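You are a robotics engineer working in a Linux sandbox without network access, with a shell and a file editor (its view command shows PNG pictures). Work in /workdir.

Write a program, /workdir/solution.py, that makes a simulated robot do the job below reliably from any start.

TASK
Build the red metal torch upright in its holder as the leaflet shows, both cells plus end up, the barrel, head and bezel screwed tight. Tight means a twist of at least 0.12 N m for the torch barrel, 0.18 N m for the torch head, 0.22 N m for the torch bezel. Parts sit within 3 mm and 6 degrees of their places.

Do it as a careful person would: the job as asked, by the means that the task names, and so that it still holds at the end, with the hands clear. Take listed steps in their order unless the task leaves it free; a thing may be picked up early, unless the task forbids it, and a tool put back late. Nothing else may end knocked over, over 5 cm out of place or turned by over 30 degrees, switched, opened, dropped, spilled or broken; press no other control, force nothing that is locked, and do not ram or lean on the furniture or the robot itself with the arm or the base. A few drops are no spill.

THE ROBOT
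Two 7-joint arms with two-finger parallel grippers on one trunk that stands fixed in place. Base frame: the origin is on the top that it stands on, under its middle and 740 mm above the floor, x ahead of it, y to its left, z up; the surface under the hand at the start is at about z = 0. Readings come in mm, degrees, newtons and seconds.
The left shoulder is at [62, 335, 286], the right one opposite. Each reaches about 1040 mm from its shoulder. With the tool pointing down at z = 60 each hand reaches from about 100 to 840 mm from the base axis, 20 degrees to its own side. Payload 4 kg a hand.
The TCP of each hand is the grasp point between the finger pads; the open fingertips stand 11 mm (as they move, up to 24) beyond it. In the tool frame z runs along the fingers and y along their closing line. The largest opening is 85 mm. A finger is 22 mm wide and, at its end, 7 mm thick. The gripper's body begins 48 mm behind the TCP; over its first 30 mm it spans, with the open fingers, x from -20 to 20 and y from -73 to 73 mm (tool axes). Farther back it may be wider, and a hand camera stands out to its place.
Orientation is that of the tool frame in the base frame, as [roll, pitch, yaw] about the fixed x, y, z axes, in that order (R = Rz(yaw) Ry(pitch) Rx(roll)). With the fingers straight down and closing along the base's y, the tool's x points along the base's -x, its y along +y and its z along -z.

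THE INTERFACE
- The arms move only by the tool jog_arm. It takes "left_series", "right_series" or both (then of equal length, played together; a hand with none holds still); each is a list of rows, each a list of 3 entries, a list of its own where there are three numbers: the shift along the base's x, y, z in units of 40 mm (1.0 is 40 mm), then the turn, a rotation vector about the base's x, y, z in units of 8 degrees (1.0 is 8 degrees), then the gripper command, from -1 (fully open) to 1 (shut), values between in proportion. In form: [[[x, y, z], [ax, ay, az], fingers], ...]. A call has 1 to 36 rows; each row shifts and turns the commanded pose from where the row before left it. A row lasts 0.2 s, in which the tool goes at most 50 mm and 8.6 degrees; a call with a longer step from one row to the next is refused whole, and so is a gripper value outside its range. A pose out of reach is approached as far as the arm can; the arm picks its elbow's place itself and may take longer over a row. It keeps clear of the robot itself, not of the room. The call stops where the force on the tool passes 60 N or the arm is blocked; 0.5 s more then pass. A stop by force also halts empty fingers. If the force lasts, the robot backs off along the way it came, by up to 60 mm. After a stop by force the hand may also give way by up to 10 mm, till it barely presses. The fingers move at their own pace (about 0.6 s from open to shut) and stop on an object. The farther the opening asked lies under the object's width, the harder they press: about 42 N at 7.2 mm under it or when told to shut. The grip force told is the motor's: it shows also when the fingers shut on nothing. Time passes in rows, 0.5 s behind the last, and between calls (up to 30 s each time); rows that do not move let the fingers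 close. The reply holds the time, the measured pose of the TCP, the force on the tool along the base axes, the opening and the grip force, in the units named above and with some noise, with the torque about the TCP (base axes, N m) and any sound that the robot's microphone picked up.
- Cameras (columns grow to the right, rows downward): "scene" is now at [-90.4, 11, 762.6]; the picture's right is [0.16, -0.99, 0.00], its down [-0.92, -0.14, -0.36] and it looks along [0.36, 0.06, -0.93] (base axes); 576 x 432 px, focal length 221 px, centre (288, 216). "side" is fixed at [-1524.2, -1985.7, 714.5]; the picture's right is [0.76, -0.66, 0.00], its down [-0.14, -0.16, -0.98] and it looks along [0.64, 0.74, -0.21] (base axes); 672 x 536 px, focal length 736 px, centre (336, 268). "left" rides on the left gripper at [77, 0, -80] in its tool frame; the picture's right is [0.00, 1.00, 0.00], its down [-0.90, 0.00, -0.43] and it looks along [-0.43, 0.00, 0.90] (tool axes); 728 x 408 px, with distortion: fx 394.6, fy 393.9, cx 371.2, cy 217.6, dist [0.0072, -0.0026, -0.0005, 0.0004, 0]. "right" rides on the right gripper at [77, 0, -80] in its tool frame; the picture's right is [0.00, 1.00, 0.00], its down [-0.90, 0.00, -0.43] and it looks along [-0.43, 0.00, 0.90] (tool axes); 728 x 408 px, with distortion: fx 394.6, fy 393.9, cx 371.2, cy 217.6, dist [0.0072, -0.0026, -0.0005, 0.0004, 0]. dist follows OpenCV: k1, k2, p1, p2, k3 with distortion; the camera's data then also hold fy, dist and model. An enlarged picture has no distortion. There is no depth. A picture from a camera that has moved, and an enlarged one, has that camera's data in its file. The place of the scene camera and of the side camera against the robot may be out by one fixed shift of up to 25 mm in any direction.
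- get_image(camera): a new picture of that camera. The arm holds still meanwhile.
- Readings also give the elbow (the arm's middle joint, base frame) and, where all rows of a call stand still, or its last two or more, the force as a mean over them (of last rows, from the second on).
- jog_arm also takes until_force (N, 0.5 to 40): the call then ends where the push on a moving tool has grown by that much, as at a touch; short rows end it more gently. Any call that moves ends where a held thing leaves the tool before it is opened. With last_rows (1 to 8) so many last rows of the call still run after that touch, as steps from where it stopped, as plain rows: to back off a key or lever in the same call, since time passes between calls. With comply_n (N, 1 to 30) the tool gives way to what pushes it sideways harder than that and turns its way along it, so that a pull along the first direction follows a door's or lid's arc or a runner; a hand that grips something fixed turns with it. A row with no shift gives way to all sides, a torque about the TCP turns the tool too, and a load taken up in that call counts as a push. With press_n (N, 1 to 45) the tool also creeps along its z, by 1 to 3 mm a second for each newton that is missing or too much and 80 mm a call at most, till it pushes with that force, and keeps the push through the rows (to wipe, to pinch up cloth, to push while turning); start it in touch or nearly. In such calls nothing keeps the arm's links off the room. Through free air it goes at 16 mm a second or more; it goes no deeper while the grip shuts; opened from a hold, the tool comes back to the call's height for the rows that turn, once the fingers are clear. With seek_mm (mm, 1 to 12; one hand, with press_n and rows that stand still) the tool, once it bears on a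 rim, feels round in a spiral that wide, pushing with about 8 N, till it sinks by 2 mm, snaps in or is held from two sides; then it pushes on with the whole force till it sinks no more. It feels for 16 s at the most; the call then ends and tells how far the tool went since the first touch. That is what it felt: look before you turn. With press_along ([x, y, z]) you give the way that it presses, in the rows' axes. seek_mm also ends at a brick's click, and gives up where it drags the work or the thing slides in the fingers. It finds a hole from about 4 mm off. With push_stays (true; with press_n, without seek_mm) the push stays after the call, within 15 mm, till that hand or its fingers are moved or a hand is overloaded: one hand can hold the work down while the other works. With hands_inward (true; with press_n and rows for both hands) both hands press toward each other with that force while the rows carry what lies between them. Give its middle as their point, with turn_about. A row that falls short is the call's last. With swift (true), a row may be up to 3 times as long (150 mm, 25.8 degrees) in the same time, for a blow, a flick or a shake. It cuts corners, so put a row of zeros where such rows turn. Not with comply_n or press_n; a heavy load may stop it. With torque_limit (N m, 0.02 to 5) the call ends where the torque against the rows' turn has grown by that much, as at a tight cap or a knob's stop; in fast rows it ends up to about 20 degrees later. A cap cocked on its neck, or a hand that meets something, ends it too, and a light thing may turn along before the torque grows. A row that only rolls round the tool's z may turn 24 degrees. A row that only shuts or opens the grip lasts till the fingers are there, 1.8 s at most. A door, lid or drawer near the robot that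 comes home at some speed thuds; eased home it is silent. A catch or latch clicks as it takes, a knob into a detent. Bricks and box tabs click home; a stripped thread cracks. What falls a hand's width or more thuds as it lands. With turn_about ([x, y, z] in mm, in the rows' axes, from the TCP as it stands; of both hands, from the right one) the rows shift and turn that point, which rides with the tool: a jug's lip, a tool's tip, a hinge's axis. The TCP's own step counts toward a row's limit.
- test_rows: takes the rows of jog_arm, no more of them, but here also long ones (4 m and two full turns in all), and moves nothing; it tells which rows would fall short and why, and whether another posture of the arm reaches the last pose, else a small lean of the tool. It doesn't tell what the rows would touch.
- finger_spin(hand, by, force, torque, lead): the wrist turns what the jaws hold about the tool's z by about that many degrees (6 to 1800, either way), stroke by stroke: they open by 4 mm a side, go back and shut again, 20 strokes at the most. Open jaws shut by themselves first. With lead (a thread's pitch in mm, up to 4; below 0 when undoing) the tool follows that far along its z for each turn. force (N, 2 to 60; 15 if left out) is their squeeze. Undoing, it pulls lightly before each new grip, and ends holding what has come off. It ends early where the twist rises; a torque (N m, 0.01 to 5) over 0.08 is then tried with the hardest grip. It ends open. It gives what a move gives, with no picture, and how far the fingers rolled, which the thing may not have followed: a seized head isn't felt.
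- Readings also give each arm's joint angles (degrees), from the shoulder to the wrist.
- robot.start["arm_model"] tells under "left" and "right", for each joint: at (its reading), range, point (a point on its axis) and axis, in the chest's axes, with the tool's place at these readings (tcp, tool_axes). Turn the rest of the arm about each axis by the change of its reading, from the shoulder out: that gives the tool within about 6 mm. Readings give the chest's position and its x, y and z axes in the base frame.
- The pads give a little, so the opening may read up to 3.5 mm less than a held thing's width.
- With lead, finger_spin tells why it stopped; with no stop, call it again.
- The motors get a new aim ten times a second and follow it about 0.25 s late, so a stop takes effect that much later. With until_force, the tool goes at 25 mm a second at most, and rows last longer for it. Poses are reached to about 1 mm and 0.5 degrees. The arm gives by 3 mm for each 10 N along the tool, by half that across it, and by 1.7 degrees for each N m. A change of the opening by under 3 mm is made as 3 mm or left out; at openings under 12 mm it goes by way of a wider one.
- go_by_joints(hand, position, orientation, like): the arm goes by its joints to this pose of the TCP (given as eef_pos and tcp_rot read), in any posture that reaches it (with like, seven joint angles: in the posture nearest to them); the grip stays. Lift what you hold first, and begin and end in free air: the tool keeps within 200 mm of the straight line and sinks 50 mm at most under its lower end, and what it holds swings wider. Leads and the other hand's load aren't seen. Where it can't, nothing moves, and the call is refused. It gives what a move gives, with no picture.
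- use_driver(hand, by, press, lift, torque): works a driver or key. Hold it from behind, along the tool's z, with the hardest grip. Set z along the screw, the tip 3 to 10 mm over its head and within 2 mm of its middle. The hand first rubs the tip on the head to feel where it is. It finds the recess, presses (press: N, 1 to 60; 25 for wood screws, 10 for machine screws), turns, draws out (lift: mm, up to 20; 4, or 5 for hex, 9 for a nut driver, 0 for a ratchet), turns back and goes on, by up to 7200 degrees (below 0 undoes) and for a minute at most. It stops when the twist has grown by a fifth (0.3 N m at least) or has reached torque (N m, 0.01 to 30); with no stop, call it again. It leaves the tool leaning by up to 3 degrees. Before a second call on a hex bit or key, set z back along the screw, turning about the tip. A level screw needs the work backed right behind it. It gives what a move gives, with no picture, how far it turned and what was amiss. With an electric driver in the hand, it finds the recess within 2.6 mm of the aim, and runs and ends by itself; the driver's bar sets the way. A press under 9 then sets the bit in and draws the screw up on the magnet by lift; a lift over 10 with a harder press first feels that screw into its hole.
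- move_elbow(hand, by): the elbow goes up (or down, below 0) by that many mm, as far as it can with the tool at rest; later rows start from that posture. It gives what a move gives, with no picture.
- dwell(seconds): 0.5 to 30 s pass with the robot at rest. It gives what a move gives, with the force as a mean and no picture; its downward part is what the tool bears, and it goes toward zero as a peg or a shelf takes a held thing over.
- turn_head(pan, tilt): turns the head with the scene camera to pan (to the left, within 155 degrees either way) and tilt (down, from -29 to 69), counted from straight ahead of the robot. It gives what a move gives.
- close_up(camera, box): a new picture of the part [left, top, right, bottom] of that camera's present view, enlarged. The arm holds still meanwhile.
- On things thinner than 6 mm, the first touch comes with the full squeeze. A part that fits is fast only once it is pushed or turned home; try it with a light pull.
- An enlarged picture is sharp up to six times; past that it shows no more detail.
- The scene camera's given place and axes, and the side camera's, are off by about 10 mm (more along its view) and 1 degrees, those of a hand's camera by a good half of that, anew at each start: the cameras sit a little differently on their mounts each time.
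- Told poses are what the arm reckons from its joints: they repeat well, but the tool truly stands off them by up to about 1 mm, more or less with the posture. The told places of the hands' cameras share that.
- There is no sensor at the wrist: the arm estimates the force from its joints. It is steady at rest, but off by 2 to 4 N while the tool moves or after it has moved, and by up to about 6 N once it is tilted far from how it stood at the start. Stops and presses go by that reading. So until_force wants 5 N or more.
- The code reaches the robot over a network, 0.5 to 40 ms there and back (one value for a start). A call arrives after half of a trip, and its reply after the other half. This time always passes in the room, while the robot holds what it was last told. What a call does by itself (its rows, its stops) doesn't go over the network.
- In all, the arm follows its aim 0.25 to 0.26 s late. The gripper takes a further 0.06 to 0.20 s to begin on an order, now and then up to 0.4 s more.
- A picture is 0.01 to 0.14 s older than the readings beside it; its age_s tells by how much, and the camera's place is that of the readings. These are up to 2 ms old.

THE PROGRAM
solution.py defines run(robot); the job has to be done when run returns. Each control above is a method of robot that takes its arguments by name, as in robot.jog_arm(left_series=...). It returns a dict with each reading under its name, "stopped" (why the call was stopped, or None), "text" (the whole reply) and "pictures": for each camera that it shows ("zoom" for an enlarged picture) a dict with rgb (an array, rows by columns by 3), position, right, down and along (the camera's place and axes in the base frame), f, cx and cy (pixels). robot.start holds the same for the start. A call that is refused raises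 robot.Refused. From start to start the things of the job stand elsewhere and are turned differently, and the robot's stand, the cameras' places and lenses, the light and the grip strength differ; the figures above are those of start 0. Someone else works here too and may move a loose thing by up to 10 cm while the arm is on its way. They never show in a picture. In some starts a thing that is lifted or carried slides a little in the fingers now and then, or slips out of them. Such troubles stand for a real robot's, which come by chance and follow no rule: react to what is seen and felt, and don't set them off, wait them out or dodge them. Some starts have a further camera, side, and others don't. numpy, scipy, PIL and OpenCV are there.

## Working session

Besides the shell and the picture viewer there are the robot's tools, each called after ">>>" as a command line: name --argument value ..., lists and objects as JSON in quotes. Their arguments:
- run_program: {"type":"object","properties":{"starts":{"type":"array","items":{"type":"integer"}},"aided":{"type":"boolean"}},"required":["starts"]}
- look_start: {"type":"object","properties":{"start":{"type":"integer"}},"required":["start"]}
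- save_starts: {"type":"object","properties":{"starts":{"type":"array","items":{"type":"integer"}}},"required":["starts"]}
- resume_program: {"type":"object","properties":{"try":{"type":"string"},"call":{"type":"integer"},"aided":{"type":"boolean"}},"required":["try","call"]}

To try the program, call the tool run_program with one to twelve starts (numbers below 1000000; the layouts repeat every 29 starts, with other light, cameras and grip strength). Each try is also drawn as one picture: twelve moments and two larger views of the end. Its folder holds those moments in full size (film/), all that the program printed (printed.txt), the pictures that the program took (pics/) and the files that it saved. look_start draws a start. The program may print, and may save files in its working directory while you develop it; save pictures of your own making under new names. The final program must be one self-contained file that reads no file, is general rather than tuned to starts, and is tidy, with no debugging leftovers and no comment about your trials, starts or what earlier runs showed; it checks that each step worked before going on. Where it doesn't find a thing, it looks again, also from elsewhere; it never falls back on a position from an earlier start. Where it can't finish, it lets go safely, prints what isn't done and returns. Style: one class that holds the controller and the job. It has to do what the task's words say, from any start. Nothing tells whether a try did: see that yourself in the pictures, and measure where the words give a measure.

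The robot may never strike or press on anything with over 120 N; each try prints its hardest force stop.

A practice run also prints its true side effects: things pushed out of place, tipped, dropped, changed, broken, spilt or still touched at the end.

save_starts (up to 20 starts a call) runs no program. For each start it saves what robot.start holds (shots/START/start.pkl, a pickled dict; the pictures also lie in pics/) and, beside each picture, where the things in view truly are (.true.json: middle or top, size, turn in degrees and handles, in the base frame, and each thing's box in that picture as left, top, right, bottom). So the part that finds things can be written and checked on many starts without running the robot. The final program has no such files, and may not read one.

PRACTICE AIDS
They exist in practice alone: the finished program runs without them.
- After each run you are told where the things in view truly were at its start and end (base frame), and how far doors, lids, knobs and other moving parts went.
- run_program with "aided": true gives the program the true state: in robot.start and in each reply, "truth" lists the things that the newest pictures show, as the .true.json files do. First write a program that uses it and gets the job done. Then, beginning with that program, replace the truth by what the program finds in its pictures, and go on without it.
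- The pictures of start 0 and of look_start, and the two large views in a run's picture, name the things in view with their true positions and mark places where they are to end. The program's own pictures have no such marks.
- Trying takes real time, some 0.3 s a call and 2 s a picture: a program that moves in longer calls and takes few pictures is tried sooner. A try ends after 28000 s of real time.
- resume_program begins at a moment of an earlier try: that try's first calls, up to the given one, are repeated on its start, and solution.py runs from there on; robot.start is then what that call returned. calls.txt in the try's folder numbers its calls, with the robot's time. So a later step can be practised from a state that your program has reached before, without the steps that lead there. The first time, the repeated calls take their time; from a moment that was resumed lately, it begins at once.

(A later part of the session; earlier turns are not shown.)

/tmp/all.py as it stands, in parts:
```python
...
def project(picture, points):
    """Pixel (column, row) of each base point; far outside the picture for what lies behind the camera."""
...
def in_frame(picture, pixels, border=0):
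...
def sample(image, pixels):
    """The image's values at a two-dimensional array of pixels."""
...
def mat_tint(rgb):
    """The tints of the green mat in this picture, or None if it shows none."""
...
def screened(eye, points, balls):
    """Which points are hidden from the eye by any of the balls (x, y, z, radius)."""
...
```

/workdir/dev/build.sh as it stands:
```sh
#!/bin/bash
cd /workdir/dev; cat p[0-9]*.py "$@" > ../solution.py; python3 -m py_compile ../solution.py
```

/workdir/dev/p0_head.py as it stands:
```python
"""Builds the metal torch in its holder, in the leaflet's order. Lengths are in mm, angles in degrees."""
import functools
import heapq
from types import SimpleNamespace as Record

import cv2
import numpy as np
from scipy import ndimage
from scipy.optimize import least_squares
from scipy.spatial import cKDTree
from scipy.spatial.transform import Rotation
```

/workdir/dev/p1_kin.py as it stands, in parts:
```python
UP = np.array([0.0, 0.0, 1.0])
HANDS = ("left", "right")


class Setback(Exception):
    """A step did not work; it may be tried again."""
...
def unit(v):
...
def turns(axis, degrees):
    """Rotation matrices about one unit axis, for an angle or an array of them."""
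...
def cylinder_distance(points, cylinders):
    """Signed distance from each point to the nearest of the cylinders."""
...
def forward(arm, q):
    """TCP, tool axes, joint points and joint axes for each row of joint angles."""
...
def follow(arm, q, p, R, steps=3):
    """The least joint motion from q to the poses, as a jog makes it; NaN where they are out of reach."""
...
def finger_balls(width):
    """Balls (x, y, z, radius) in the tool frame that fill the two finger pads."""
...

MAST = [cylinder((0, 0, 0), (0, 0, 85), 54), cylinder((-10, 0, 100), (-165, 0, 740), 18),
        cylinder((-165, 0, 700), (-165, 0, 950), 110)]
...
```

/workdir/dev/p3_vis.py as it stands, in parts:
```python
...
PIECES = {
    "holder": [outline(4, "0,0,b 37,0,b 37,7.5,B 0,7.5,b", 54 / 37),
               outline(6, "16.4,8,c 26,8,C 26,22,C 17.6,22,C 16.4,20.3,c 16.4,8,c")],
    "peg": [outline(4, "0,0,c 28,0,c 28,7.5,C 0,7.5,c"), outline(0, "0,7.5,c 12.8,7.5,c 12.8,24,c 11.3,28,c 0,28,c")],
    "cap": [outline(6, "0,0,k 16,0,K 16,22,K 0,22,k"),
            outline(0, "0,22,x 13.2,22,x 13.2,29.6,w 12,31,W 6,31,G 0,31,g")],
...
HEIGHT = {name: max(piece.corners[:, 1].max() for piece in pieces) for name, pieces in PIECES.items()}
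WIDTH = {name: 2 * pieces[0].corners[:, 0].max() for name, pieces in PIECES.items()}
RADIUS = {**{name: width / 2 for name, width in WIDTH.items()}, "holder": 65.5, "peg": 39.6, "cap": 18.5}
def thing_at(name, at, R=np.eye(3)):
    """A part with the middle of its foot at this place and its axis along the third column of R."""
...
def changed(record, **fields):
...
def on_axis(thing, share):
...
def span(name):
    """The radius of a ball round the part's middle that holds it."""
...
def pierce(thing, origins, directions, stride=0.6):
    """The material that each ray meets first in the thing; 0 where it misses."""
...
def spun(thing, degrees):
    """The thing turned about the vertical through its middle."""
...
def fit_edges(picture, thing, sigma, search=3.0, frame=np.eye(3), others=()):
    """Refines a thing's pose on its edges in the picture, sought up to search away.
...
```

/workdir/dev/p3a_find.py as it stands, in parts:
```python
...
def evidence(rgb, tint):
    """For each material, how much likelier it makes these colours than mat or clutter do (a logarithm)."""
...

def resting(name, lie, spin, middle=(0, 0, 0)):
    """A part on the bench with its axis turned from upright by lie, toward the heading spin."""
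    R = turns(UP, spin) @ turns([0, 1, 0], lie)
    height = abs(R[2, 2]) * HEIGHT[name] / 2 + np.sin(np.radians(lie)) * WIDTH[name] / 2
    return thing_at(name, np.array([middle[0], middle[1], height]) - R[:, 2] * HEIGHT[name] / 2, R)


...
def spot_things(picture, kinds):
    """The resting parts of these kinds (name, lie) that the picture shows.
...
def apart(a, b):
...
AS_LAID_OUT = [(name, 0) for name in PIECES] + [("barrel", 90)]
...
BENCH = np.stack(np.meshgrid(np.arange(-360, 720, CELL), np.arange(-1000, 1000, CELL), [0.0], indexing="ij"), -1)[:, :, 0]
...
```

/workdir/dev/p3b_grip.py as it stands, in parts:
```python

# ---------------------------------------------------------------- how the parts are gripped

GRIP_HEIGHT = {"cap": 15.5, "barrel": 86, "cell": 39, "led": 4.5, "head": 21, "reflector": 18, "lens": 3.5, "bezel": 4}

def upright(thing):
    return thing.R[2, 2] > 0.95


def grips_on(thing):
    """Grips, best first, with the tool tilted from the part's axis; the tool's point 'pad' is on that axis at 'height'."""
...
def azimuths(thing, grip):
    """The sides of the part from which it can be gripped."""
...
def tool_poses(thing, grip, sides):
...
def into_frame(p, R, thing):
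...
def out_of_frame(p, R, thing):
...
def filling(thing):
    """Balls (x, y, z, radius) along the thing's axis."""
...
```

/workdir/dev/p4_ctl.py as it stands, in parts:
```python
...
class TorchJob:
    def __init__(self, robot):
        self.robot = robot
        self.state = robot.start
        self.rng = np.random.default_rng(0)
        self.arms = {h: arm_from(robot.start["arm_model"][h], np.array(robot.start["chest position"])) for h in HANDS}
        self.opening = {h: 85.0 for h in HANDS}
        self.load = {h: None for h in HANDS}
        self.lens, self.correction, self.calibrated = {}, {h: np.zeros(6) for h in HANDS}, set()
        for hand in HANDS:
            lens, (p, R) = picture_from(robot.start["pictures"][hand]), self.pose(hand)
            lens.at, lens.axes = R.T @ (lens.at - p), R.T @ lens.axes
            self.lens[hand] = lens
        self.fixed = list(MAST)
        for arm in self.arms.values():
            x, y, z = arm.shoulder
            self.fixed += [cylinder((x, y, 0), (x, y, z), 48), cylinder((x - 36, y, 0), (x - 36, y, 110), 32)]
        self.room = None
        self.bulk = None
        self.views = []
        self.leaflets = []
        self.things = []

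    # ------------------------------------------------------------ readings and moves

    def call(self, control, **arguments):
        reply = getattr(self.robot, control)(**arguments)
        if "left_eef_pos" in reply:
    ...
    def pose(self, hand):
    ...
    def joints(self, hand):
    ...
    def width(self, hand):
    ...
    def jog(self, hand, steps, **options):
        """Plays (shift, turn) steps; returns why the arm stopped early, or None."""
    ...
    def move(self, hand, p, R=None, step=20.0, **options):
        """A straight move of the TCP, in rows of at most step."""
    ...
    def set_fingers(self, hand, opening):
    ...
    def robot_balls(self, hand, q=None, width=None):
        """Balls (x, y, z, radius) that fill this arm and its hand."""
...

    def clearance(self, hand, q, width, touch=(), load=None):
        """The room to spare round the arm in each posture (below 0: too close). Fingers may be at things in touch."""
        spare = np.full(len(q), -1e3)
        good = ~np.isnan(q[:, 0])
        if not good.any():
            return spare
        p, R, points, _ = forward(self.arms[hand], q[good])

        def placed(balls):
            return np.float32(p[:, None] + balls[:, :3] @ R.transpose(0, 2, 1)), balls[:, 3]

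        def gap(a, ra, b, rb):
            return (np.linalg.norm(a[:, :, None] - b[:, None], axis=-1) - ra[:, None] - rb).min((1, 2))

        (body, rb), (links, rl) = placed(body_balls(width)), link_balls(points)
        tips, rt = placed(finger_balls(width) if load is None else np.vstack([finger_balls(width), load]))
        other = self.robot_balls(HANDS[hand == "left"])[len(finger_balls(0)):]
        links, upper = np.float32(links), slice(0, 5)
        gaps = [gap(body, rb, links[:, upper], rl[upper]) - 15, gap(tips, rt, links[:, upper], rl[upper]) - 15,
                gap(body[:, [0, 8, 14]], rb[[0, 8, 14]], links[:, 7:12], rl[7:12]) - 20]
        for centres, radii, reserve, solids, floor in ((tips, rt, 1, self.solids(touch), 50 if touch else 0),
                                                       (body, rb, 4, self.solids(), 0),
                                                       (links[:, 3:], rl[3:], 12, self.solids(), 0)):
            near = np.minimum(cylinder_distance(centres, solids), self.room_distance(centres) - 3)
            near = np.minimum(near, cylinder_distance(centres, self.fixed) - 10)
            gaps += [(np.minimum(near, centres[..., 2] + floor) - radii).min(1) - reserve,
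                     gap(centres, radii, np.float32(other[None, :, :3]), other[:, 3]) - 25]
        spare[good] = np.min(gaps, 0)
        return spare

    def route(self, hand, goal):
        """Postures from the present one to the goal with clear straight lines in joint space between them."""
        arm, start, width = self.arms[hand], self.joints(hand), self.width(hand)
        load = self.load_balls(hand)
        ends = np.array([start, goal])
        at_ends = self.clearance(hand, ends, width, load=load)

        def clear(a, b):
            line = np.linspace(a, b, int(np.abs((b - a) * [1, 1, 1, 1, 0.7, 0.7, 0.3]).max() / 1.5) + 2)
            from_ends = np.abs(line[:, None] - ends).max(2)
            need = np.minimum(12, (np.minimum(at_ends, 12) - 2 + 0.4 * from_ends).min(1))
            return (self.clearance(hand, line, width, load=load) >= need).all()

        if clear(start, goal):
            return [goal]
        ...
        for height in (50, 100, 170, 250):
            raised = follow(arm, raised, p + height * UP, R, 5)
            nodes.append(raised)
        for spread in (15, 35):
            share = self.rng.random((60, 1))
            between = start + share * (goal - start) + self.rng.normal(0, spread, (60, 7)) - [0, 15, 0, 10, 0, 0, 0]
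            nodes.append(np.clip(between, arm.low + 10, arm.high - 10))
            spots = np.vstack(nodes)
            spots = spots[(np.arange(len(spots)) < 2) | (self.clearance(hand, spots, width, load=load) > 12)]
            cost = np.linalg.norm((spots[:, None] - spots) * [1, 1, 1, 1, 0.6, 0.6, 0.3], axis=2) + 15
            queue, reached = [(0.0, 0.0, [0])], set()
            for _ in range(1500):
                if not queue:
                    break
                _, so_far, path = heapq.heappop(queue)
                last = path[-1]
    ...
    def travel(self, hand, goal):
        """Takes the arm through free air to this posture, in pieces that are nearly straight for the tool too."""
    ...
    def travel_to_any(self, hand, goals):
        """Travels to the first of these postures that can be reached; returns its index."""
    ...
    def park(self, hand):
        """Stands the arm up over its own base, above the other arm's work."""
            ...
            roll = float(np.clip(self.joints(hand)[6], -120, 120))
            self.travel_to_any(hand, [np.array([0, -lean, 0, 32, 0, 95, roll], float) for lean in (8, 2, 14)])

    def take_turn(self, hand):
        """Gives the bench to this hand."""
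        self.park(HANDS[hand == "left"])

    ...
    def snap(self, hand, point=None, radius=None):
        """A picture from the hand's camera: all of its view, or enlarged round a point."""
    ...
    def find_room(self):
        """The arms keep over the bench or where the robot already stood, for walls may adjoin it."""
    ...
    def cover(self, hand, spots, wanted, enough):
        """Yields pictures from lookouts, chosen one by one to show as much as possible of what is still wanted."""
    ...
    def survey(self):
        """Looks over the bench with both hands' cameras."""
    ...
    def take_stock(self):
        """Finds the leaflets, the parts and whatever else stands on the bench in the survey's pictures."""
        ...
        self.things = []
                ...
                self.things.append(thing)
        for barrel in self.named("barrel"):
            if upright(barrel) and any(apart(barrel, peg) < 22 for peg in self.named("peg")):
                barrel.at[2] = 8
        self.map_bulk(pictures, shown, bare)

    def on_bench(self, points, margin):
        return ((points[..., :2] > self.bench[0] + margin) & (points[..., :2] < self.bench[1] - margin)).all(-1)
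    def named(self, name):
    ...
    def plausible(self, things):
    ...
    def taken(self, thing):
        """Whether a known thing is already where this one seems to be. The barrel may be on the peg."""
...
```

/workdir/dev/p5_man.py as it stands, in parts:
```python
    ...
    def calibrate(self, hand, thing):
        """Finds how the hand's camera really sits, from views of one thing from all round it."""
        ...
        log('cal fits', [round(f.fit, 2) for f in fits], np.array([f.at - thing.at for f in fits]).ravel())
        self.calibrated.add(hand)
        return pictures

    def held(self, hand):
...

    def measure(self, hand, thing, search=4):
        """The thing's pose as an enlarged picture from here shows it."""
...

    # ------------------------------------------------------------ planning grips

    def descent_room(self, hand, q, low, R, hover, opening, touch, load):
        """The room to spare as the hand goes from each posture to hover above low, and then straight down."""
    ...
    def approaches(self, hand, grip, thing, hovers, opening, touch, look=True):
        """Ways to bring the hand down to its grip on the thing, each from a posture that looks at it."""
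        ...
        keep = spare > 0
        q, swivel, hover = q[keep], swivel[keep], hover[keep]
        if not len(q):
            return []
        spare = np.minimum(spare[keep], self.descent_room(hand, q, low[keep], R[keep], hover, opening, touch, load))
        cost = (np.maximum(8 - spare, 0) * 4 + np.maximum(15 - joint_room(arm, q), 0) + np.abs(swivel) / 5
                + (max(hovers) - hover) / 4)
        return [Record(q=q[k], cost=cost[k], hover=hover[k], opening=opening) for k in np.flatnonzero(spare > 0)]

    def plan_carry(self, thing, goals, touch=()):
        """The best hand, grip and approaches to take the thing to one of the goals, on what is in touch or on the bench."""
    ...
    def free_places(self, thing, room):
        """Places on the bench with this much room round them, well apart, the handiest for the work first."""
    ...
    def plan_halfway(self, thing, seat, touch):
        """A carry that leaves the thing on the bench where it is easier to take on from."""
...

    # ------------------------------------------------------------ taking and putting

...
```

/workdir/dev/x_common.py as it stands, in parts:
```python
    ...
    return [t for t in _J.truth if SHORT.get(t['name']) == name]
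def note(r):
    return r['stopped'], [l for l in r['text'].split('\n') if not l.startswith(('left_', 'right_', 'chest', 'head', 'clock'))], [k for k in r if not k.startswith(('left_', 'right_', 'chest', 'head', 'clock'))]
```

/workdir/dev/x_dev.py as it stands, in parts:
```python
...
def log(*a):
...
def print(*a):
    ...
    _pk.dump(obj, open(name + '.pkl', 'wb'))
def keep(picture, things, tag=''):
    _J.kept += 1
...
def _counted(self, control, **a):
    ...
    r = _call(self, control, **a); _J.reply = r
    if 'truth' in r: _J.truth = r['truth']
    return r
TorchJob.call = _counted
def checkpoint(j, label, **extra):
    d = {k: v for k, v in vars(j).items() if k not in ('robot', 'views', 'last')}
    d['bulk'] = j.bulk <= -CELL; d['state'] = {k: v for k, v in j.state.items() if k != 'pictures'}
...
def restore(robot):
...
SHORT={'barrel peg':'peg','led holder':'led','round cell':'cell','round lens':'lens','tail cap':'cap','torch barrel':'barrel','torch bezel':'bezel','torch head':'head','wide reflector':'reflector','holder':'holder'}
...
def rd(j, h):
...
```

```bash
cd /workdir/dev; python3 - <<'E'
s=open('p4_ctl.py').read()
s=s.replace('''    def clearance(self, hand, q, width, touch=(), load=None):
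        """The room to spare round the arm in each posture (below 0: too close). Fingers may be at things in touch."""''','''    def clearance(self, hand, q, width, touch=(), load=None, other=PARKED):
        """The room to spare round the arm in each posture (below 0: too close), with the other arm in its posture.

        The fingers may be at the things in touch."""''')
s=s.replace("other = self.robot_balls(HANDS[hand == \"left\"])[len(finger_balls(0)):]","other = self.robot_balls(OTHER[hand], other)[len(finger_balls(0)):]")
s=s.replace('''        load = self.load_balls(hand)
        ends = np.array([start, goal])
        at_ends = self.clearance(hand, ends, width, load=load)
''','''        spare = functools.partial(self.clearance, hand, width=width, load=self.load_balls(hand),
                                  other=self.joints(OTHER[hand]))
        ends = np.array([start, goal])
        at_ends = spare(ends)
''')
s=s.replace("(self.clearance(hand, line, width, load=load) >= need).all()","(spare(line) >= need).all()")
s=s.replace("(self.clearance(hand, spots, width, load=load) > 12)","(spare(spots) > 12)")
s=s.replace("[np.array([0, -lean, 0, 32, 0, 95, roll], float) for lean in (8, 2, 14)]","[PARKED + [0, lean, 0, 0, 0, 0, roll] for lean in (0, 6, -6)]")
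s=s.replace('self.park(HANDS[hand == "left"])','self.park(OTHER[hand])')
s=s.replace('''        self.things = []

    # ---''','''        self.things = []
        self.stack = []
        self.tint = {}
        self.last_seen = {}

    # ---''')
s=s.replace('''        self.lens, self.correction, self.calibrated = {}, {h: np.zeros(6) for h in HANDS}, set()''','''        self.lens, self.correction = {}, {h: np.zeros(6) for h in HANDS}''')
s=s.replace('''        for barrel in self.named("barrel"):
            if upright(barrel) and any(apart(barrel, peg) < 22 for peg in self.named("peg")):
                barrel.at[2] = 8
''','''        for thing in self.things:
            self.raise_onto_plate(thing)
        for hand in HANDS:
            tints_seen = [mat_tint(picture.rgb) for picture in pictures if picture.hand == hand]
            self.tint[hand] = np.median([tint for tint in tints_seen if tint is not None], 0)
''')
s=s.replace('''    def on_bench(self''','''    def raise_onto_plate(self, thing):
        """A part that stands over the plate of the holder or of the peg stands on it."""
        for plate in self.named("holder") + self.named("peg"):
            piece, offset = PIECES[plate.name][0], (thing.at - plate.at) @ plate.R
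            if thing.name in GRIP_HEIGHT and upright(thing) and (
                    np.abs(offset[:2] / [1, piece.stretch]) < WIDTH[plate.name] / 2).all():
                thing.at[2] = PLATE

    def on_bench(self''')
open('p4_ctl.py','w').write(s)
s=open('p0_head.py').read()
s=s.replace('HANDS = ("left", "right")\n','HANDS = ("left", "right")\nOTHER = {"left": "right", "right": "left"}\n')
open('p0_head.py','w').write(s)
s=open('p1_kin.py').read()
s=s.replace('MAST = [cyl','PARKED = np.array([0, -8, 0, 32, 0, 95, 0.0])\nMAST = [cyl')
open('p1_kin.py','w').write(s)
s=open('p3a_find.py').read()
s=s.replace('''def resting(name''','''def likeness(picture, thing, tint, others=()):
    """The mean evidence that the colours in the picture give for the thing at its pose."""
    ball = np.random.default_rng(0).uniform(-1, 1, (1500, 3)) * [RADIUS[thing.name], RADIUS[thing.name], HEIGHT[thing.name] / 2]
    points = on_axis(thing, 0.5) + ball @ thing.R.T
    pixels, materials = project(picture, points), pierce(thing, picture.at[None], unit(points - picture.at))
    seen = (materials > 0) & in_frame(picture, pixels) & ~screened(picture.at, points, picture.screens)
    for other in others:
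        seen &= pierce(other, points, unit(picture.at - points)) == 0
    if seen.sum() < 30:
        return 0.0
    return evidence(sample(picture.rgb, pixels[None, seen])[0], tint)[materials[seen], np.arange(seen.sum())].mean()


def resting(name''')
open('p3a_find.py','w').write(s)
s=open('p3b_grip.py').read()
s=s.replace('''# ---------------------------------------------------------------- how the parts are gripped
''','''# ---------------------------------------------------------------- the steps, and how the parts are gripped

PLATE = 8.0
LEAD = 1.5
# For each part in the leaflet's order: the height of its foot where it is let go and where it ends, the part
# that it is aimed by, and the least twist (N m) that makes it tight.
STEPS = [Record(name=name, let_go=let_go, home=home, guide=guide, twist=twist) for name, let_go, home, guide, twist in (
    ("cap", 8, 8, "holder", 0), ("barrel", 34.5, 30, "cap", 0.12), ("cell", 108, 89, "barrel", 0),
    ("led", 142, 142, "barrel", 0), ("head", 140.5, 136, "led", 0.18), ("reflector", 160, 158, "head", 0),
    ("lens", 177.5, 176, "reflector", 0), ("bezel", 173.5, 169, "lens", 0.22))]''')
s=s.replace('''def upright(thing):''','''def squeeze(name):
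    """How far under its width the fingers are told to shut on a part."""
    return 4 if name in ("reflector", "lens", "led") else 9


def lean_of(thing):
    """The angle between the part's axis and the vertical."""
    return np.degrees(np.arccos(np.clip(thing.R[2, 2], -1, 1)))


def upright(thing):''')
open('p3b_grip.py','w').write(s)

s=open('p5_man.py').read()
s=s.replace("        self.calibrated.add(hand)\n        return pictures\n","")
a=s.index("    def measure(self"); b=s.index("    # ------------------------------------------------------------ planning grips")
s=s[:a]+'''    def measure(self, hand, thing, search=4, loose=False):
        """The thing's pose as an enlarged picture from here shows it; if loose, its height and lean are sought too."""
        picture = self.snap(hand, on_axis(thing, 0.7), min(span(thing.name), 60) + search + 3)
        others = [other for other in self.things if other is not thing and np.linalg.norm(other.at - thing.at) < 200]
        others += [self.held(hand)] if self.load[hand] else []
        sigma, frame, starts = [5, 5, 3, 3, 3, 0.01] if loose else [5, 5, 0.6, 0.01, 0.01, 0.01], np.eye(3), (0,)
        if not upright(thing):
            frame = turns(UP, np.degrees(np.arctan2(thing.R[1, 2], thing.R[0, 2])))
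            sigma, starts = [5, 5, 3, 0.01, 4, 5], (0, -6, 6)
        elif PIECES[thing.name][0].sides:
            sigma[5], starts = 5, range(-28, 30, 7) if thing.name == "cap" else (0, -6, 6)
        fits = [fit_edges(picture, spun(thing, spin), sigma, search, frame, others) for spin in starts]
        seen = fit_edges(picture, max(fits, key=lambda fit: fit.fit), sigma, 0, frame, others)
        seen.likeness = likeness(picture, seen, self.tint[hand], others)
        log('   measure', thing.name, seen.at - thing.at, 'lean %.1f fit %.2f like %.2f' % (lean_of(seen), seen.fit, seen.likeness)); keep(picture, [seen], others)
        return seen

    def loose_parts(self, name):
        return [thing for thing in self.named(name) if not any(thing is part for part in self.stack)]

    def forget(self, thing):
        self.things = [other for other in self.things if other is not thing]
        self.last_seen[thing.name] = on_axis(thing, 0.5)

    def look_round(self, picture, lost=None):
        """Notes the parts that the picture shows in new places. A lost part may lie any way up."""
        stack = [filling(part) + [0, 0, 0, 4] for part in self.stack[1:]]
        picture = changed(picture, screens=np.vstack([picture.screens, *stack]))
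        kinds = sorted({*AS_LAID_OUT, *((thing.name, 90) for thing in self.things if not upright(thing)),
                        *((lost, lie) for lie in (90, 180) if lost)})
        for thing in self.plausible(spot_things(picture, kinds)):
            if thing.fit > 0.6 and thing.name in GRIP_HEIGHT and not self.taken(thing):
                known = [other for other in self.loose_parts(thing.name) if apart(other, thing) < 130]
                log('   new place', thing.name, thing.at, lean_of(thing), thing.fit, len(known)); keep(picture, [thing])
                self.raise_onto_plate(thing)
                if known and thing.name != lost:
                    moved = min(known, key=lambda other: apart(other, thing))
                    moved.at, moved.R = thing.at, thing.R
                else:
                    self.things.append(thing)

    def find(self, name):
        """A loose part of this name; sought round where it was last seen, then all over the bench, if none is known."""
        for radius in (140, 320, 2000):
            spots = BENCH[::8, ::8].reshape(-1, 3)
            spots = spots[self.on_bench(spots, 10) & (cylinder_distance(spots + 20 * UP, self.fixed) > 15)]
            away = np.linalg.norm((spots - self.last_seen.get(name, self.holder.at))[:, :2], axis=1)
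            spots, wanted = spots[away < radius], np.exp(-away[away < radius] / 400)
            for hand in sorted(HANDS, key=lambda h: np.linalg.norm(self.arms[h].shoulder - spots.mean(0))):
                pictures = self.cover(hand, spots, wanted, min(4, wanted.sum() / 12))
                while not self.loose_parts(name) and (picture := next(pictures, None)):
                    self.look_round(picture, name)
        if not self.loose_parts(name):
            raise Setback("the %s is nowhere to be seen" % name)
        return self.loose_parts(name)[0]

'''+s[b:]
s=s.replace("return [Record(q=q[k], cost=cost[k], hover=hover[k], opening=opening) for k in np.flatnonzero(spare > 0)]",
"""return [Record(q=q[k], low=low[k], R=R[k], cost=cost[k], hover=hover[k], opening=opening)
                for k in np.flatnonzero(spare > 0)]""")
s=s.replace('''        q, swivel, hover = q[keep], swivel[keep], hover[keep]
''','''        q, low, R, swivel, hover, spare = (values[keep] for values in (q, low, R, swivel, hover, spare))
''').replace("np.minimum(spare[keep], self.descent_room(hand, q, low[keep], R[keep], hover,","np.minimum(spare, self.descent_room(hand, q, low, R, hover,")
a=s.index("    # ------------------------------------------------------------ taking and putting")
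s=s[:a]
open('p5_man.py','w').write(s)
E
cat > p6_job.py <<'E'
    # ------------------------------------------------------------ taking and putting

    def settle(self, hand, p, R):
        """Moves straight to the pose and corrects what is left."""
        for _ in range(3):
            if self.move(hand, p, R, 15):
                raise Setback("the %s hand was stopped on its way" % hand)
            at, frame = self.pose(hand)
            if np.linalg.norm(at - p) < 0.3 and Rotation.from_matrix(R @ frame.T).magnitude() < 0.004:
                return

    def lower(self, hand, height, force=6.0, step=1.0):
        """Goes straight down till the TCP is at this height or the hand meets something; returns whether it did."""
        for again in range(4):
            before = self.pose(hand)[0][2]
            n = int(np.ceil((before - height) / step))
            if n < 1 or not self.jog(hand, [((height - before) / n * UP, np.zeros(3))] * n, until_force=force):
                return False
            if (again and before - self.pose(hand)[0][2] < 1.5) or (self.load[hand] and not self.holding(hand)):
                break
            step = min(step, 1.0)
        return True

    def rise(self, hand, height):
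        """Goes straight up till the TCP is at this height."""
        for _ in range(3):
            p = self.pose(hand)[0]
            if p[2] > height - 1 or not self.move(hand, np.r_[p[:2], height], step=12):
                return

    def load_balls(self, hand):
        return filling(self.load[hand]) if self.load[hand] else None

    def holding(self, hand):
        return self.width(hand) > self.opening[hand] + 1.5

    def close_in(self, hand, thing, grip, way, touch):
        """Looks at the thing from this approach and brings the open fingers down round it; returns that pose."""
        self.take_turn(hand)
        self.set_fingers(hand, way.opening)
        self.travel(hand, way.q)
        seen, picture = self.measure(hand, thing, 8), self.snap(hand)
        if not convincing(seen):
            self.forget(thing)
            self.look_round(picture, thing.name)
            raise Setback("the %s is not where it was" % thing.name)
        thing.at, thing.R = seen.at * [1, 1, 0] + (thing if upright(thing) else seen).at * UP, seen.R
        self.look_round(picture)
        places, frames = tool_poses(thing, grip, azimuths(thing, grip))
        k = np.argmax((frames * way.R).sum((1, 2)))
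        if self.descent_room(hand, self.joints(hand)[None], places[[k]], frames[[k]], np.array([way.hover]),
                             way.opening, touch, None)[0] < -2:
            raise Setback("there is less room round the %s than it seemed" % thing.name)
        p, R = places[k], frames[k]
        self.settle(hand, p + way.hover * UP, R)
        seen = self.measure(hand, thing, 3)
        if not convincing(seen) or apart(seen, thing) > 3:
            raise Setback("the %s has moved" % thing.name)
        if self.lower(hand, p[2], 8, 3) and self.pose(hand)[0][2] > p[2] + 2:
            self.rise(hand, p[2] + way.hover)
            raise Setback("the fingers met something on their way to the %s" % thing.name)
        self.settle(hand, p, R)
        return p, R

    def take(self, thing, plan):
        hand, way = plan.hand, plan.pick
        p, R = self.close_in(hand, thing, plan.grip, way, [thing])
        self.set_fingers(hand, WIDTH[thing.name] - squeeze(thing.name))
        log('gripped', thing.name, rd(self, hand), self.state[hand + '_grasp_force'])
        if not self.holding(hand) or abs(self.width(hand) - WIDTH[thing.name] + 0.5) > 2.5:
            self.set_fingers(hand, way.opening)
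            self.rise(hand, p[2] + way.hover)
            raise Setback("the %s does not sit in the fingers as it should" % thing.name)
        self.forget(thing)
        self.load[hand] = changed(into_frame(p, R, thing), grip=plan.grip, width=self.width(hand))
        self.load[hand].image = self.view_load(hand, self.load[hand], 2)
        self.rise(hand, p[2] + way.hover)
        self.check_load(hand)

    def view_load(self, hand, expected, search):
        """The held part in the tool's frame as the camera shows it, sought that far from its expected pose."""
        p, R = self.pose(hand)
        thing = out_of_frame(p, R, expected)
        picture = self.snap(hand, on_axis(thing, 0.7), min(span(thing.name), 60) + 8)
        seen = fit_edges(picture, thing, [3, 1, 3, 0.3, 3, 0.3], search, R)
        seen = fit_edges(picture, seen, [3, 1, 3, 0.3, 3, 0.3], 0, R)
        keep(picture, [seen])
        seen = into_frame(p, R, seen)
        log('   in hand', seen.at - expected.at, Rotation.from_matrix(seen.R @ expected.R.T).as_rotvec(degrees=True), 'fit %.2f' % seen.fit, self.width(hand))
        return seen

    def check_load(self, hand):
        """Makes sure that the held part has not slid in the fingers."""
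        load = self.load[hand]
        self.last_seen[load.name] = on_axis(self.held(hand), 0.5)
        if not self.holding(hand):
            raise Setback("the %s has slipped out of the fingers" % load.name)
        seen = self.view_load(hand, load.image, 0)
        if (abs(self.width(hand) - load.width) > 1.2 or seen.fit < 0.8 * load.image.fit
                or np.linalg.norm(seen.at - load.image.at) > 2.5):
            raise Setback("the %s has slid in the fingers" % load.name)

    def aligned(self, hand, goal):
        """The tool pose nearest to the present one that has the held part at the goal."""
        R, local = self.pose(hand)[1], self.load[hand]
        spins = goal.R @ turns(UP, np.arange(0, 360, 60 if local.name == "cap" else 0.5)) @ local.R.T
        R = spins[np.argmax((spins * R).sum((1, 2)))]
        return goal.at - R @ local.at, R

    def let_go(self, hand, way, height):
        """Opens the fingers and rises to this height; returns the part as it was left."""
        thing = thing_at(self.load[hand].name, self.held(hand).at, self.held(hand).R)
        self.load[hand] = None
        self.set_fingers(hand, way.opening)
        self.rise(hand, height)
        return thing

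    def put_on_bench(self, hand, goal, ways, margin=6):
        """Sets the held part down by touch, from this margin above the goal."""
        way = ways[self.travel_to_any(hand, [way.q for way in ways])]
        p, R = self.aligned(hand, goal)
        self.settle(hand, p + max(way.hover, margin) * UP, R)
        self.lower(hand, p[2] + margin, 6, 3) or self.lower(hand, p[2] - 4)
        log('set down', goal.name, self.held(hand).at, rd(self, hand))
        if self.holding(hand):
            self.things.append(changed(goal, at=goal.at.copy()))
        self.last_seen[goal.name] = goal.at
        self.let_go(hand, way, p[2] + max(way.hover, 45))

    def put_in_place(self, step, plan):
        """Sets the held part on the torch and lets it go there."""
        hand = plan.hand
        way = plan.puts[self.travel_to_any(hand, [way.q for way in plan.puts])]
        self.check_load(hand)
        guide = next(part for part in self.stack if part.name == step.guide)
        seen = self.measure(hand, guide, 3)
        if not convincing(seen) or apart(seen, guide) > 4:
            raise Setback("the %s is not seen in its place" % guide.name)
        goal = thing_at(step.name, np.r_[seen.at[:2], step.let_go], seen.R if step.name == "cap" else np.eye(3))
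        p, R = self.aligned(hand, goal)
        try:
            self.settle(hand, p + way.hover * UP, R)
            self.check_load(hand)
            self.settle(hand, p + (way.hover - 8) * UP, R)
            met = self.lower(hand, p[2] - 3)
            log('lowered', step.name, met, self.held(hand).at, rd(self, hand))
            if self.pose(hand)[0][2] > p[2] + 2.5 and self.holding(hand):
                self.jog(hand, [(np.zeros(3), np.zeros(3))] * 3, press_n=8, seek_mm=3, press_along=[0, 0, -1])
                log('sought', note(_J.reply), self.held(hand).at, rd(self, hand))
                self.lower(hand, p[2] - 3)
                log('lowered', step.name, met, self.held(hand).at, rd(self, hand))
            if self.pose(hand)[0][2] > p[2] + 2.5 and self.holding(hand):
                raise Setback("the %s does not go into its place" % step.name)
        except Setback:
            self.rise(hand, p[2] + way.hover)
            raise
        self.let_go(hand, way, p[2] + way.hover)
        self.travel(hand, way.q)

    def free_hands(self):
        """Sets down what the hands still hold, where there is room."""
        for hand in (hand for hand in HANDS if self.load[hand]):
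            load, held = self.load[hand], self.held(hand)
            places = self.free_places(held, RADIUS[load.name] + 25) if self.holding(hand) else []
            for place in sorted(places, key=lambda place: np.linalg.norm(place - held.at)):
                goal = resting(load.name, 0, 0, place)
                ways = self.approaches(hand, load.grip, goal, [40], WIDTH[load.name] + 7, [goal], False)
                if ways:
                    ways.sort(key=lambda way: way.cost + np.abs(way.q - self.joints(hand)).max() / 8)
                    self.put_on_bench(hand, goal, ways, 30)
                    break
            if not self.holding(hand):
                self.load[hand] = None

    # ------------------------------------------------------------ screwing

    def swing(self, hand, q, thing, sign, opening):
        """How far the hand can swing round the upright thing from each posture, against the clock if sign is 1."""
        arm, angle = self.arms[hand], np.zeros(len(q))
        p, R, _, _ = forward(arm, np.nan_to_num(q))
        for turn in turns(UP, sign * np.arange(10, 130, 10)):
            onward = follow(arm, q, thing.at + (p - thing.at) @ turn.T, turn @ R)
            clear = (self.clearance(hand, onward, opening, self.stack) > 0) & (np.abs(onward - q).max(1) < 25)
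            q, angle = np.where(clear[:, None], onward, np.nan), angle + 10 * clear
        return angle

    def plan_strokes(self, thing):
        """The hand, grip and approach that leave most room to turn the thing."""
        plans, opening = [], WIDTH[thing.name] + 9
        for grip in grips_on(thing):
            for hand in HANDS if not plans or grip.cost < min(plan.cost for plan in plans) else ():
                ways = self.approaches(hand, grip, thing, [30], opening, self.stack[::-1])
                if ways:
                    q, low, R = (np.array([getattr(way, field) for way in ways]) for field in ("q", "low", "R"))
                    q = follow(self.arms[hand], q, low, R, 6)
                    room = np.minimum(sum(self.swing(hand, q, thing, sign, opening) for sign in (1, -1)), 180)
                    plans += [Record(hand=hand, grip=grip, way=way, room=angle, cost=grip.cost + way.cost + 6000 / angle - 33
                                     + np.abs(way.q - self.joints(hand)).max() / 12)
                              for way, angle in zip(ways, room) if angle >= 20]
        if not plans:
            raise Setback("no hand has room to turn the %s" % thing.name)
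        return min(plans, key=lambda plan: plan.cost)

    def turn_round(self, hand, thing, angle, lead=0.0):
        """Turns the hand about the thing's axis, against the clock for a positive angle."""
        n = int(np.ceil(abs(angle) / 8))
        pivot = (thing.at - self.pose(hand)[0]) * [1, 1, 0]
        if n and self.jog(hand, [(lead * angle / 360 / n * UP, angle / n * UP)] * n, turn_about=pivot.tolist()):
            raise Setback("the hand was stopped as it turned round the %s" % thing.name)

    def twist_on(self, hand, thing):
        """The torque (N m) on the hand about the thing's axis."""
        lever = (self.pose(hand)[0] - thing.at) / 1000
        return (self.state[hand + "_ft_torque"] + np.cross(lever, self.state[hand + "_wrist_force"]))[2]

    def screw(self, step, thing):
        """Turns the part stroke by stroke till it is tight. The twist is read as the torque that goes as the fingers open."""
        plan = self.plan_strokes(thing)
        hand, opening, turned, twists = plan.hand, plan.way.opening, 0, []
        log('strokes', hand, plan.grip.tilt, plan.room, plan.cost)
        p, R = self.close_in(hand, thing, plan.grip, plan.way, self.stack)
        try:
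            while turned < 2000:
                q = self.joints(hand)[None]
                back, ahead = (self.swing(hand, q, thing, sign, opening)[0] for sign in (1, -1))
                angle = min(back + ahead, 120)
                back = min(back, max(angle - ahead, 0) if turned else angle - min(ahead, 60))
                if angle < 20:
                    raise Setback("the arm has no room left to turn the %s" % step.name)
                self.turn_round(hand, thing, back)
                frames = turns(UP, np.arange(360)) @ R
                turn = frames[np.argmax((frames * self.pose(hand)[1]).sum((1, 2)))] @ R.T
                self.settle(hand, thing.at + turn @ (p - thing.at) - min(turned * LEAD / 360, 3) * UP, turn @ R)
                self.set_fingers(hand, WIDTH[step.name] - 9)
                self.turn_round(hand, thing, -angle, LEAD)
                held = self.twist_on(hand, thing); before = rd(self, hand); sound = note(_J.reply)[1][1:]
                self.set_fingers(hand, opening)
                twists.append(held - self.twist_on(hand, thing))
                turned += angle
                log('stroke', back, angle, turned, 'twist', twists[-1], before, sound, self.joints(hand), truth_of(self, step.name))
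                if len(twists) > 2 and min(twists[-3:]) > step.twist + 0.05:
                    return
            raise Setback("the %s does not get tight" % step.name)
        finally:
            self.set_fingers(hand, opening)
            self.rise(hand, p[2] + plan.way.hover)

    # ------------------------------------------------------------ the job

    def prepare(self):
        """Looks over the bench and finds how the hands' cameras sit."""
        self.find_room()
        for hand in HANDS:
            self.rise(hand, self.pose(hand)[0][2] + 90)
        self.survey()
        self.take_stock()
        holder = self.named("holder")[0]
        for hand in HANDS[::-1]:
            self.take_turn(hand)
            self.calibrate(hand, holder)
            log('calibrated', hand, self.correction[hand], holder.at)
        self.take_stock()
        self.holder = self.named("holder")[0]
        self.holder.at, self.holder.R = holder.at, holder.R
        self.stack = [self.holder]

    def seat(self, step, height):
        return thing_at(step.name, self.holder.at + height * UP, self.holder.R)

    def bring(self, step):
        """Takes a loose part toward its place; returns the hand, if that has put it there."""
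        thing, seat = self.find(step.name), self.seat(step, step.let_go)
        plan = self.plan_carry(thing, [seat], self.stack) if upright(thing) else None
        plan = plan or self.plan_halfway(thing, seat, self.stack)
        if plan is None:
            raise Setback("no hand can take the %s to its place" % step.name)
        log('plan', step.name, plan.hand, plan.grip.tilt, plan.grip.height, plan.cost, 'seat' if plan.goal is seat else plan.goal.at)
        self.take(thing, plan)
        if plan.goal is seat:
            self.put_in_place(step, plan)
            return plan.hand
        self.put_on_bench(plan.hand, plan.goal, plan.puts)
        return None

    def in_place(self, hand, step, height):
        seat = self.seat(step, height)
        seen = self.measure(hand, seat, 2, loose=True)
        log('in place?', step.name, seen.at - seat.at, truth_of(self, step.name))
        return convincing(seen) and apart(seen, seat) < 3 and abs(seen.at[2] - height) < 3 and lean_of(seen) < 5

    def build(self, step):
        height = step.let_go if step.twist else step.home
        for _ in range(12):
            try:
                hand = self.bring(step)
                if hand and self.in_place(hand, step, height):
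                    break
            except Setback as setback:
                print(setback)
                self.free_hands()
        else:
            raise Setback("the %s could not be put in its place" % step.name)
        part = self.seat(step, height)
        self.things.append(part)
        self.stack.append(part)
        if step.twist:
            checkpoint(self, step.name + '_placed')
            self.screw(step, part)
            part.at[2] = step.home
        checkpoint(self, step.name)
E
python3 - <<'E'
s=open('/workdir/dev/p3b_grip.py').read()
s=s.replace('''def upright(thing):''','''def convincing(seen):
    """Whether the edges and colours that were measured are those of the part."""
    return seen.fit > 0.45 and seen.fit + 0.25 * seen.likeness > 0.6


def upright(thing):''')
open('/workdir/dev/p3b_grip.py','w').write(s)
s=open('/workdir/dev/x_dev.py').read()
s=s.replace("def keep(picture, things, tag=''):","def keep(picture, things, tag=()):")
s+='''def note(r):
    return r['stopped'], [l for l in r['text'].split('\\n') if not l.startswith(('left_', 'right_', 'chest', 'head', 'clock'))]
def truth_of(j, name):
    if 'truth' not in j.robot.start: return ''
    j.call('get_image', camera='scene')
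    return [(t['centre'][:2], t['foot_top_z'][0], t['yaw'], t['tilt']) for t in _J.truth if SHORT.get(t['name']) == name]
'''
s=s.replace("    if 'truth' in r: _J.truth = r['truth']\n","""    if 'truth' in r: _J.truth = r['truth']
    odd = [l for l in r['text'].split('\\n') if ('sound' in l or 'heard' in l or ('stopped' in l and 'as much as was asked' not in l))]
    if odd: log('!!', control, odd)
""")
open('/workdir/dev/x_dev.py','w').write(s)
E
cat > x_run.py <<'E'
def run(robot):
    try:
        if 'CHECKPOINT' in globals():
            j, _ = restore(robot)
        else:
            j = TorchJob(robot); j.prepare(); checkpoint(j, 'ready')
        done = [t.name for t in j.stack]
        for step in STEPS:
            if step.name not in done: j.build(step)
            elif step.twist and done[-1] == step.name and j.stack[-1].at[2] > step.home + 1:
                j.screw(step, j.stack[-1]); j.stack[-1].at[2] = step.home
        for h in HANDS: j.park(h)
    except Exception:
        log(_tb.format_exc())
E
./build.sh x_dev.py x_run.py
```

```text
(no output)
```

>>> run_program --starts '[0]' --aided true

```text
start 0: the program ran to its end; ended at 5 s after 4 calls; force stops 0; side effects: none; picture: runs/018_start0/film.png
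truly, at the start (base frame, mm): tail cap middle [157.0, 270.0, 16.0], turned 141.0 degrees; round cell middle [-28.0, 225.0, 25.0], turned -154.0 degrees; round cell middle [150.0, 99.0, 25.0], turned -169.0 degrees; led holder middle [48.0, -124.0, 7.0], turned -37.0 degrees; wide reflector middle [196.0, -303.0, 12.0], turned -161.0 degrees; round lens middle [304.0, 14.0, 5.0], turned -151.0 degrees; torch barrel middle [327.0, -139.0, 16.0], turned 133.0 degrees; torch head middle [316.0, -204.0, 21.0], turned 102.0 degrees; torch bezel middle [160.0, -164.0, 10.0], turned 109.0 degrees; leaflet middle [471.0, -27.0, 133.0], turned -88.0 degrees; lens carton middle [540.0, -370.0, 45.0], turned -93.0 degrees; barrel peg middle [245.0, 130.0, 14.0], turned -90.0 degrees; reflector carton middle [535.0, 315.0, 60.0], turned -88.0 degrees; burnt module middle [245.0, -560.0, 20.0], turned -70.0 degrees
truly, at the end (base frame, mm): tail cap middle [157.0, 270.0, 16.0], turned 141.0 degrees; round cell middle [-28.0, 225.0, 25.0], turned -154.0 degrees; round cell middle [150.0, 99.0, 25.0], turned -169.0 degrees; led holder middle [48.0, -124.0, 7.0], turned -37.0 degrees; wide reflector middle [196.0, -303.0, 12.0], turned -161.0 degrees; round lens middle [304.0, 14.0, 5.0], turned -151.0 degrees; torch barrel middle [327.0, -139.0, 16.0], turned 133.0 degrees; torch head middle [316.0, -204.0, 21.0], turned 102.0 degrees; torch bezel middle [160.0, -164.0, 10.0], turned 109.0 degrees; leaflet middle [471.0, -27.0, 133.0], turned -88.0 degrees; lens carton middle [540.0, -370.0, 45.0], turned -93.0 degrees; reflector carton middle [535.0, 315.0, 60.0], turned -88.0 degrees; barrel peg middle [245.0, 130.0, 14.0], turned -90.0 degrees
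```

```bash
cd /workdir; cat runs/018*/log.txt | cut -c1-220
```

```text
[4 5] Traceback (most recent call last):
  File "solution.py", line 1691, in run
    j = TorchJob(robot); j.prepare(); checkpoint(j, 'ready')
                         ~~~~~~~~~^^
  File "solution.py", line 1579, in prepare
    self.survey()
    ~~~~~~~~~~~^^
  File "solution.py", line 1052, in survey
    for picture in self.cover(hand, spots, mine, 22):
                   ~~~~~~~~~~^^^^^^^^^^^^^^^^^^^^^^^
  File "solution.py", line 1019, in cover
    self.take_turn(hand)
    ~~~~~~~~~~~~~~^^^^^^
  File "solution.py", line 959, in take_turn
    self.park(OTHER[hand])
              ^^^^^
NameError: name 'OTHER' is not defined
```

```bash
cd /workdir/dev; cat p0_head.py; grep -n 'HANDS = ' p*.py; sed -i 's/^HANDS = ("left", "right")$/HANDS = ("left", "right")\nOTHER = {"left": "right", "right": "left"}/' p*.py; grep -n 'OTHER =' p*.py; ./build.sh x_dev.py x_run.py; python3 -m pyflakes ../solution.py 2>&1 | head
```

```text
"""Builds the metal torch in its holder, in the leaflet's order. Lengths are in mm, angles in degrees."""
import functools
import heapq
from types import SimpleNamespace as Record

import cv2
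import numpy as np
from scipy import ndimage
from scipy.optimize import least_squares
from scipy.spatial import cKDTree
from scipy.spatial.transform import Rotation

p1_kin.py:2:HANDS = ("left", "right")
p1_kin.py:3:OTHER = {"left": "right", "right": "left"}
python3.13: No module named pyflakes
```

>>> run_program --starts '[0]' --aided true

```text
start 0: the program ran to its end; ended at 696 s after 397 calls; force stops 0; side effects: none; picture: runs/019_start0/film.png
truly, at the start (base frame, mm): tail cap middle [157.0, 270.0, 16.0], turned 141.0 degrees; round cell middle [-28.0, 225.0, 25.0], turned -154.0 degrees; round cell middle [150.0, 99.0, 25.0], turned -169.0 degrees; led holder middle [48.0, -124.0, 7.0], turned -37.0 degrees; wide reflector middle [196.0, -303.0, 12.0], turned -161.0 degrees; round lens middle [304.0, 14.0, 5.0], turned -151.0 degrees; torch barrel middle [327.0, -139.0, 16.0], turned 133.0 degrees; torch head middle [316.0, -204.0, 21.0], turned 102.0 degrees; torch bezel middle [160.0, -164.0, 10.0], turned 109.0 degrees; leaflet middle [471.0, -27.0, 133.0], turned -88.0 degrees; lens carton middle [540.0, -370.0, 45.0], turned -93.0 degrees; barrel peg middle [245.0, 130.0, 14.0], turned -90.0 degrees; reflector carton middle [535.0, 315.0, 60.0], turned -88.0 degrees; burnt module middle [245.0, -560.0, 20.0], turned -70.0 degrees
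truly, at the end (base frame, mm): tail cap middle [175.0, -20.0, 24.0], turned 88.0 degrees; round cell middle [-28.0, 225.0, 25.0], turned -154.0 degrees; round cell middle [150.0, 99.0, 25.0], turned -169.0 degrees; led holder middle [48.0, -124.0, 7.0], turned -37.0 degrees; wide reflector middle [196.0, -303.0, 12.0], turned -161.0 degrees; round lens middle [304.0, 14.0, 5.0], turned -151.0 degrees; torch barrel middle [175.0, -20.0, 88.0], turned 163.0 degrees; torch head middle [316.0, -204.0, 21.0], turned 102.0 degrees; torch bezel middle [160.0, -164.0, 10.0], turned 109.0 degrees; barrel peg middle [245.0, 130.0, 14.0], turned -90.0 degrees; leaflet middle [471.0, -27.0, 133.0], turned -88.0 degrees
```

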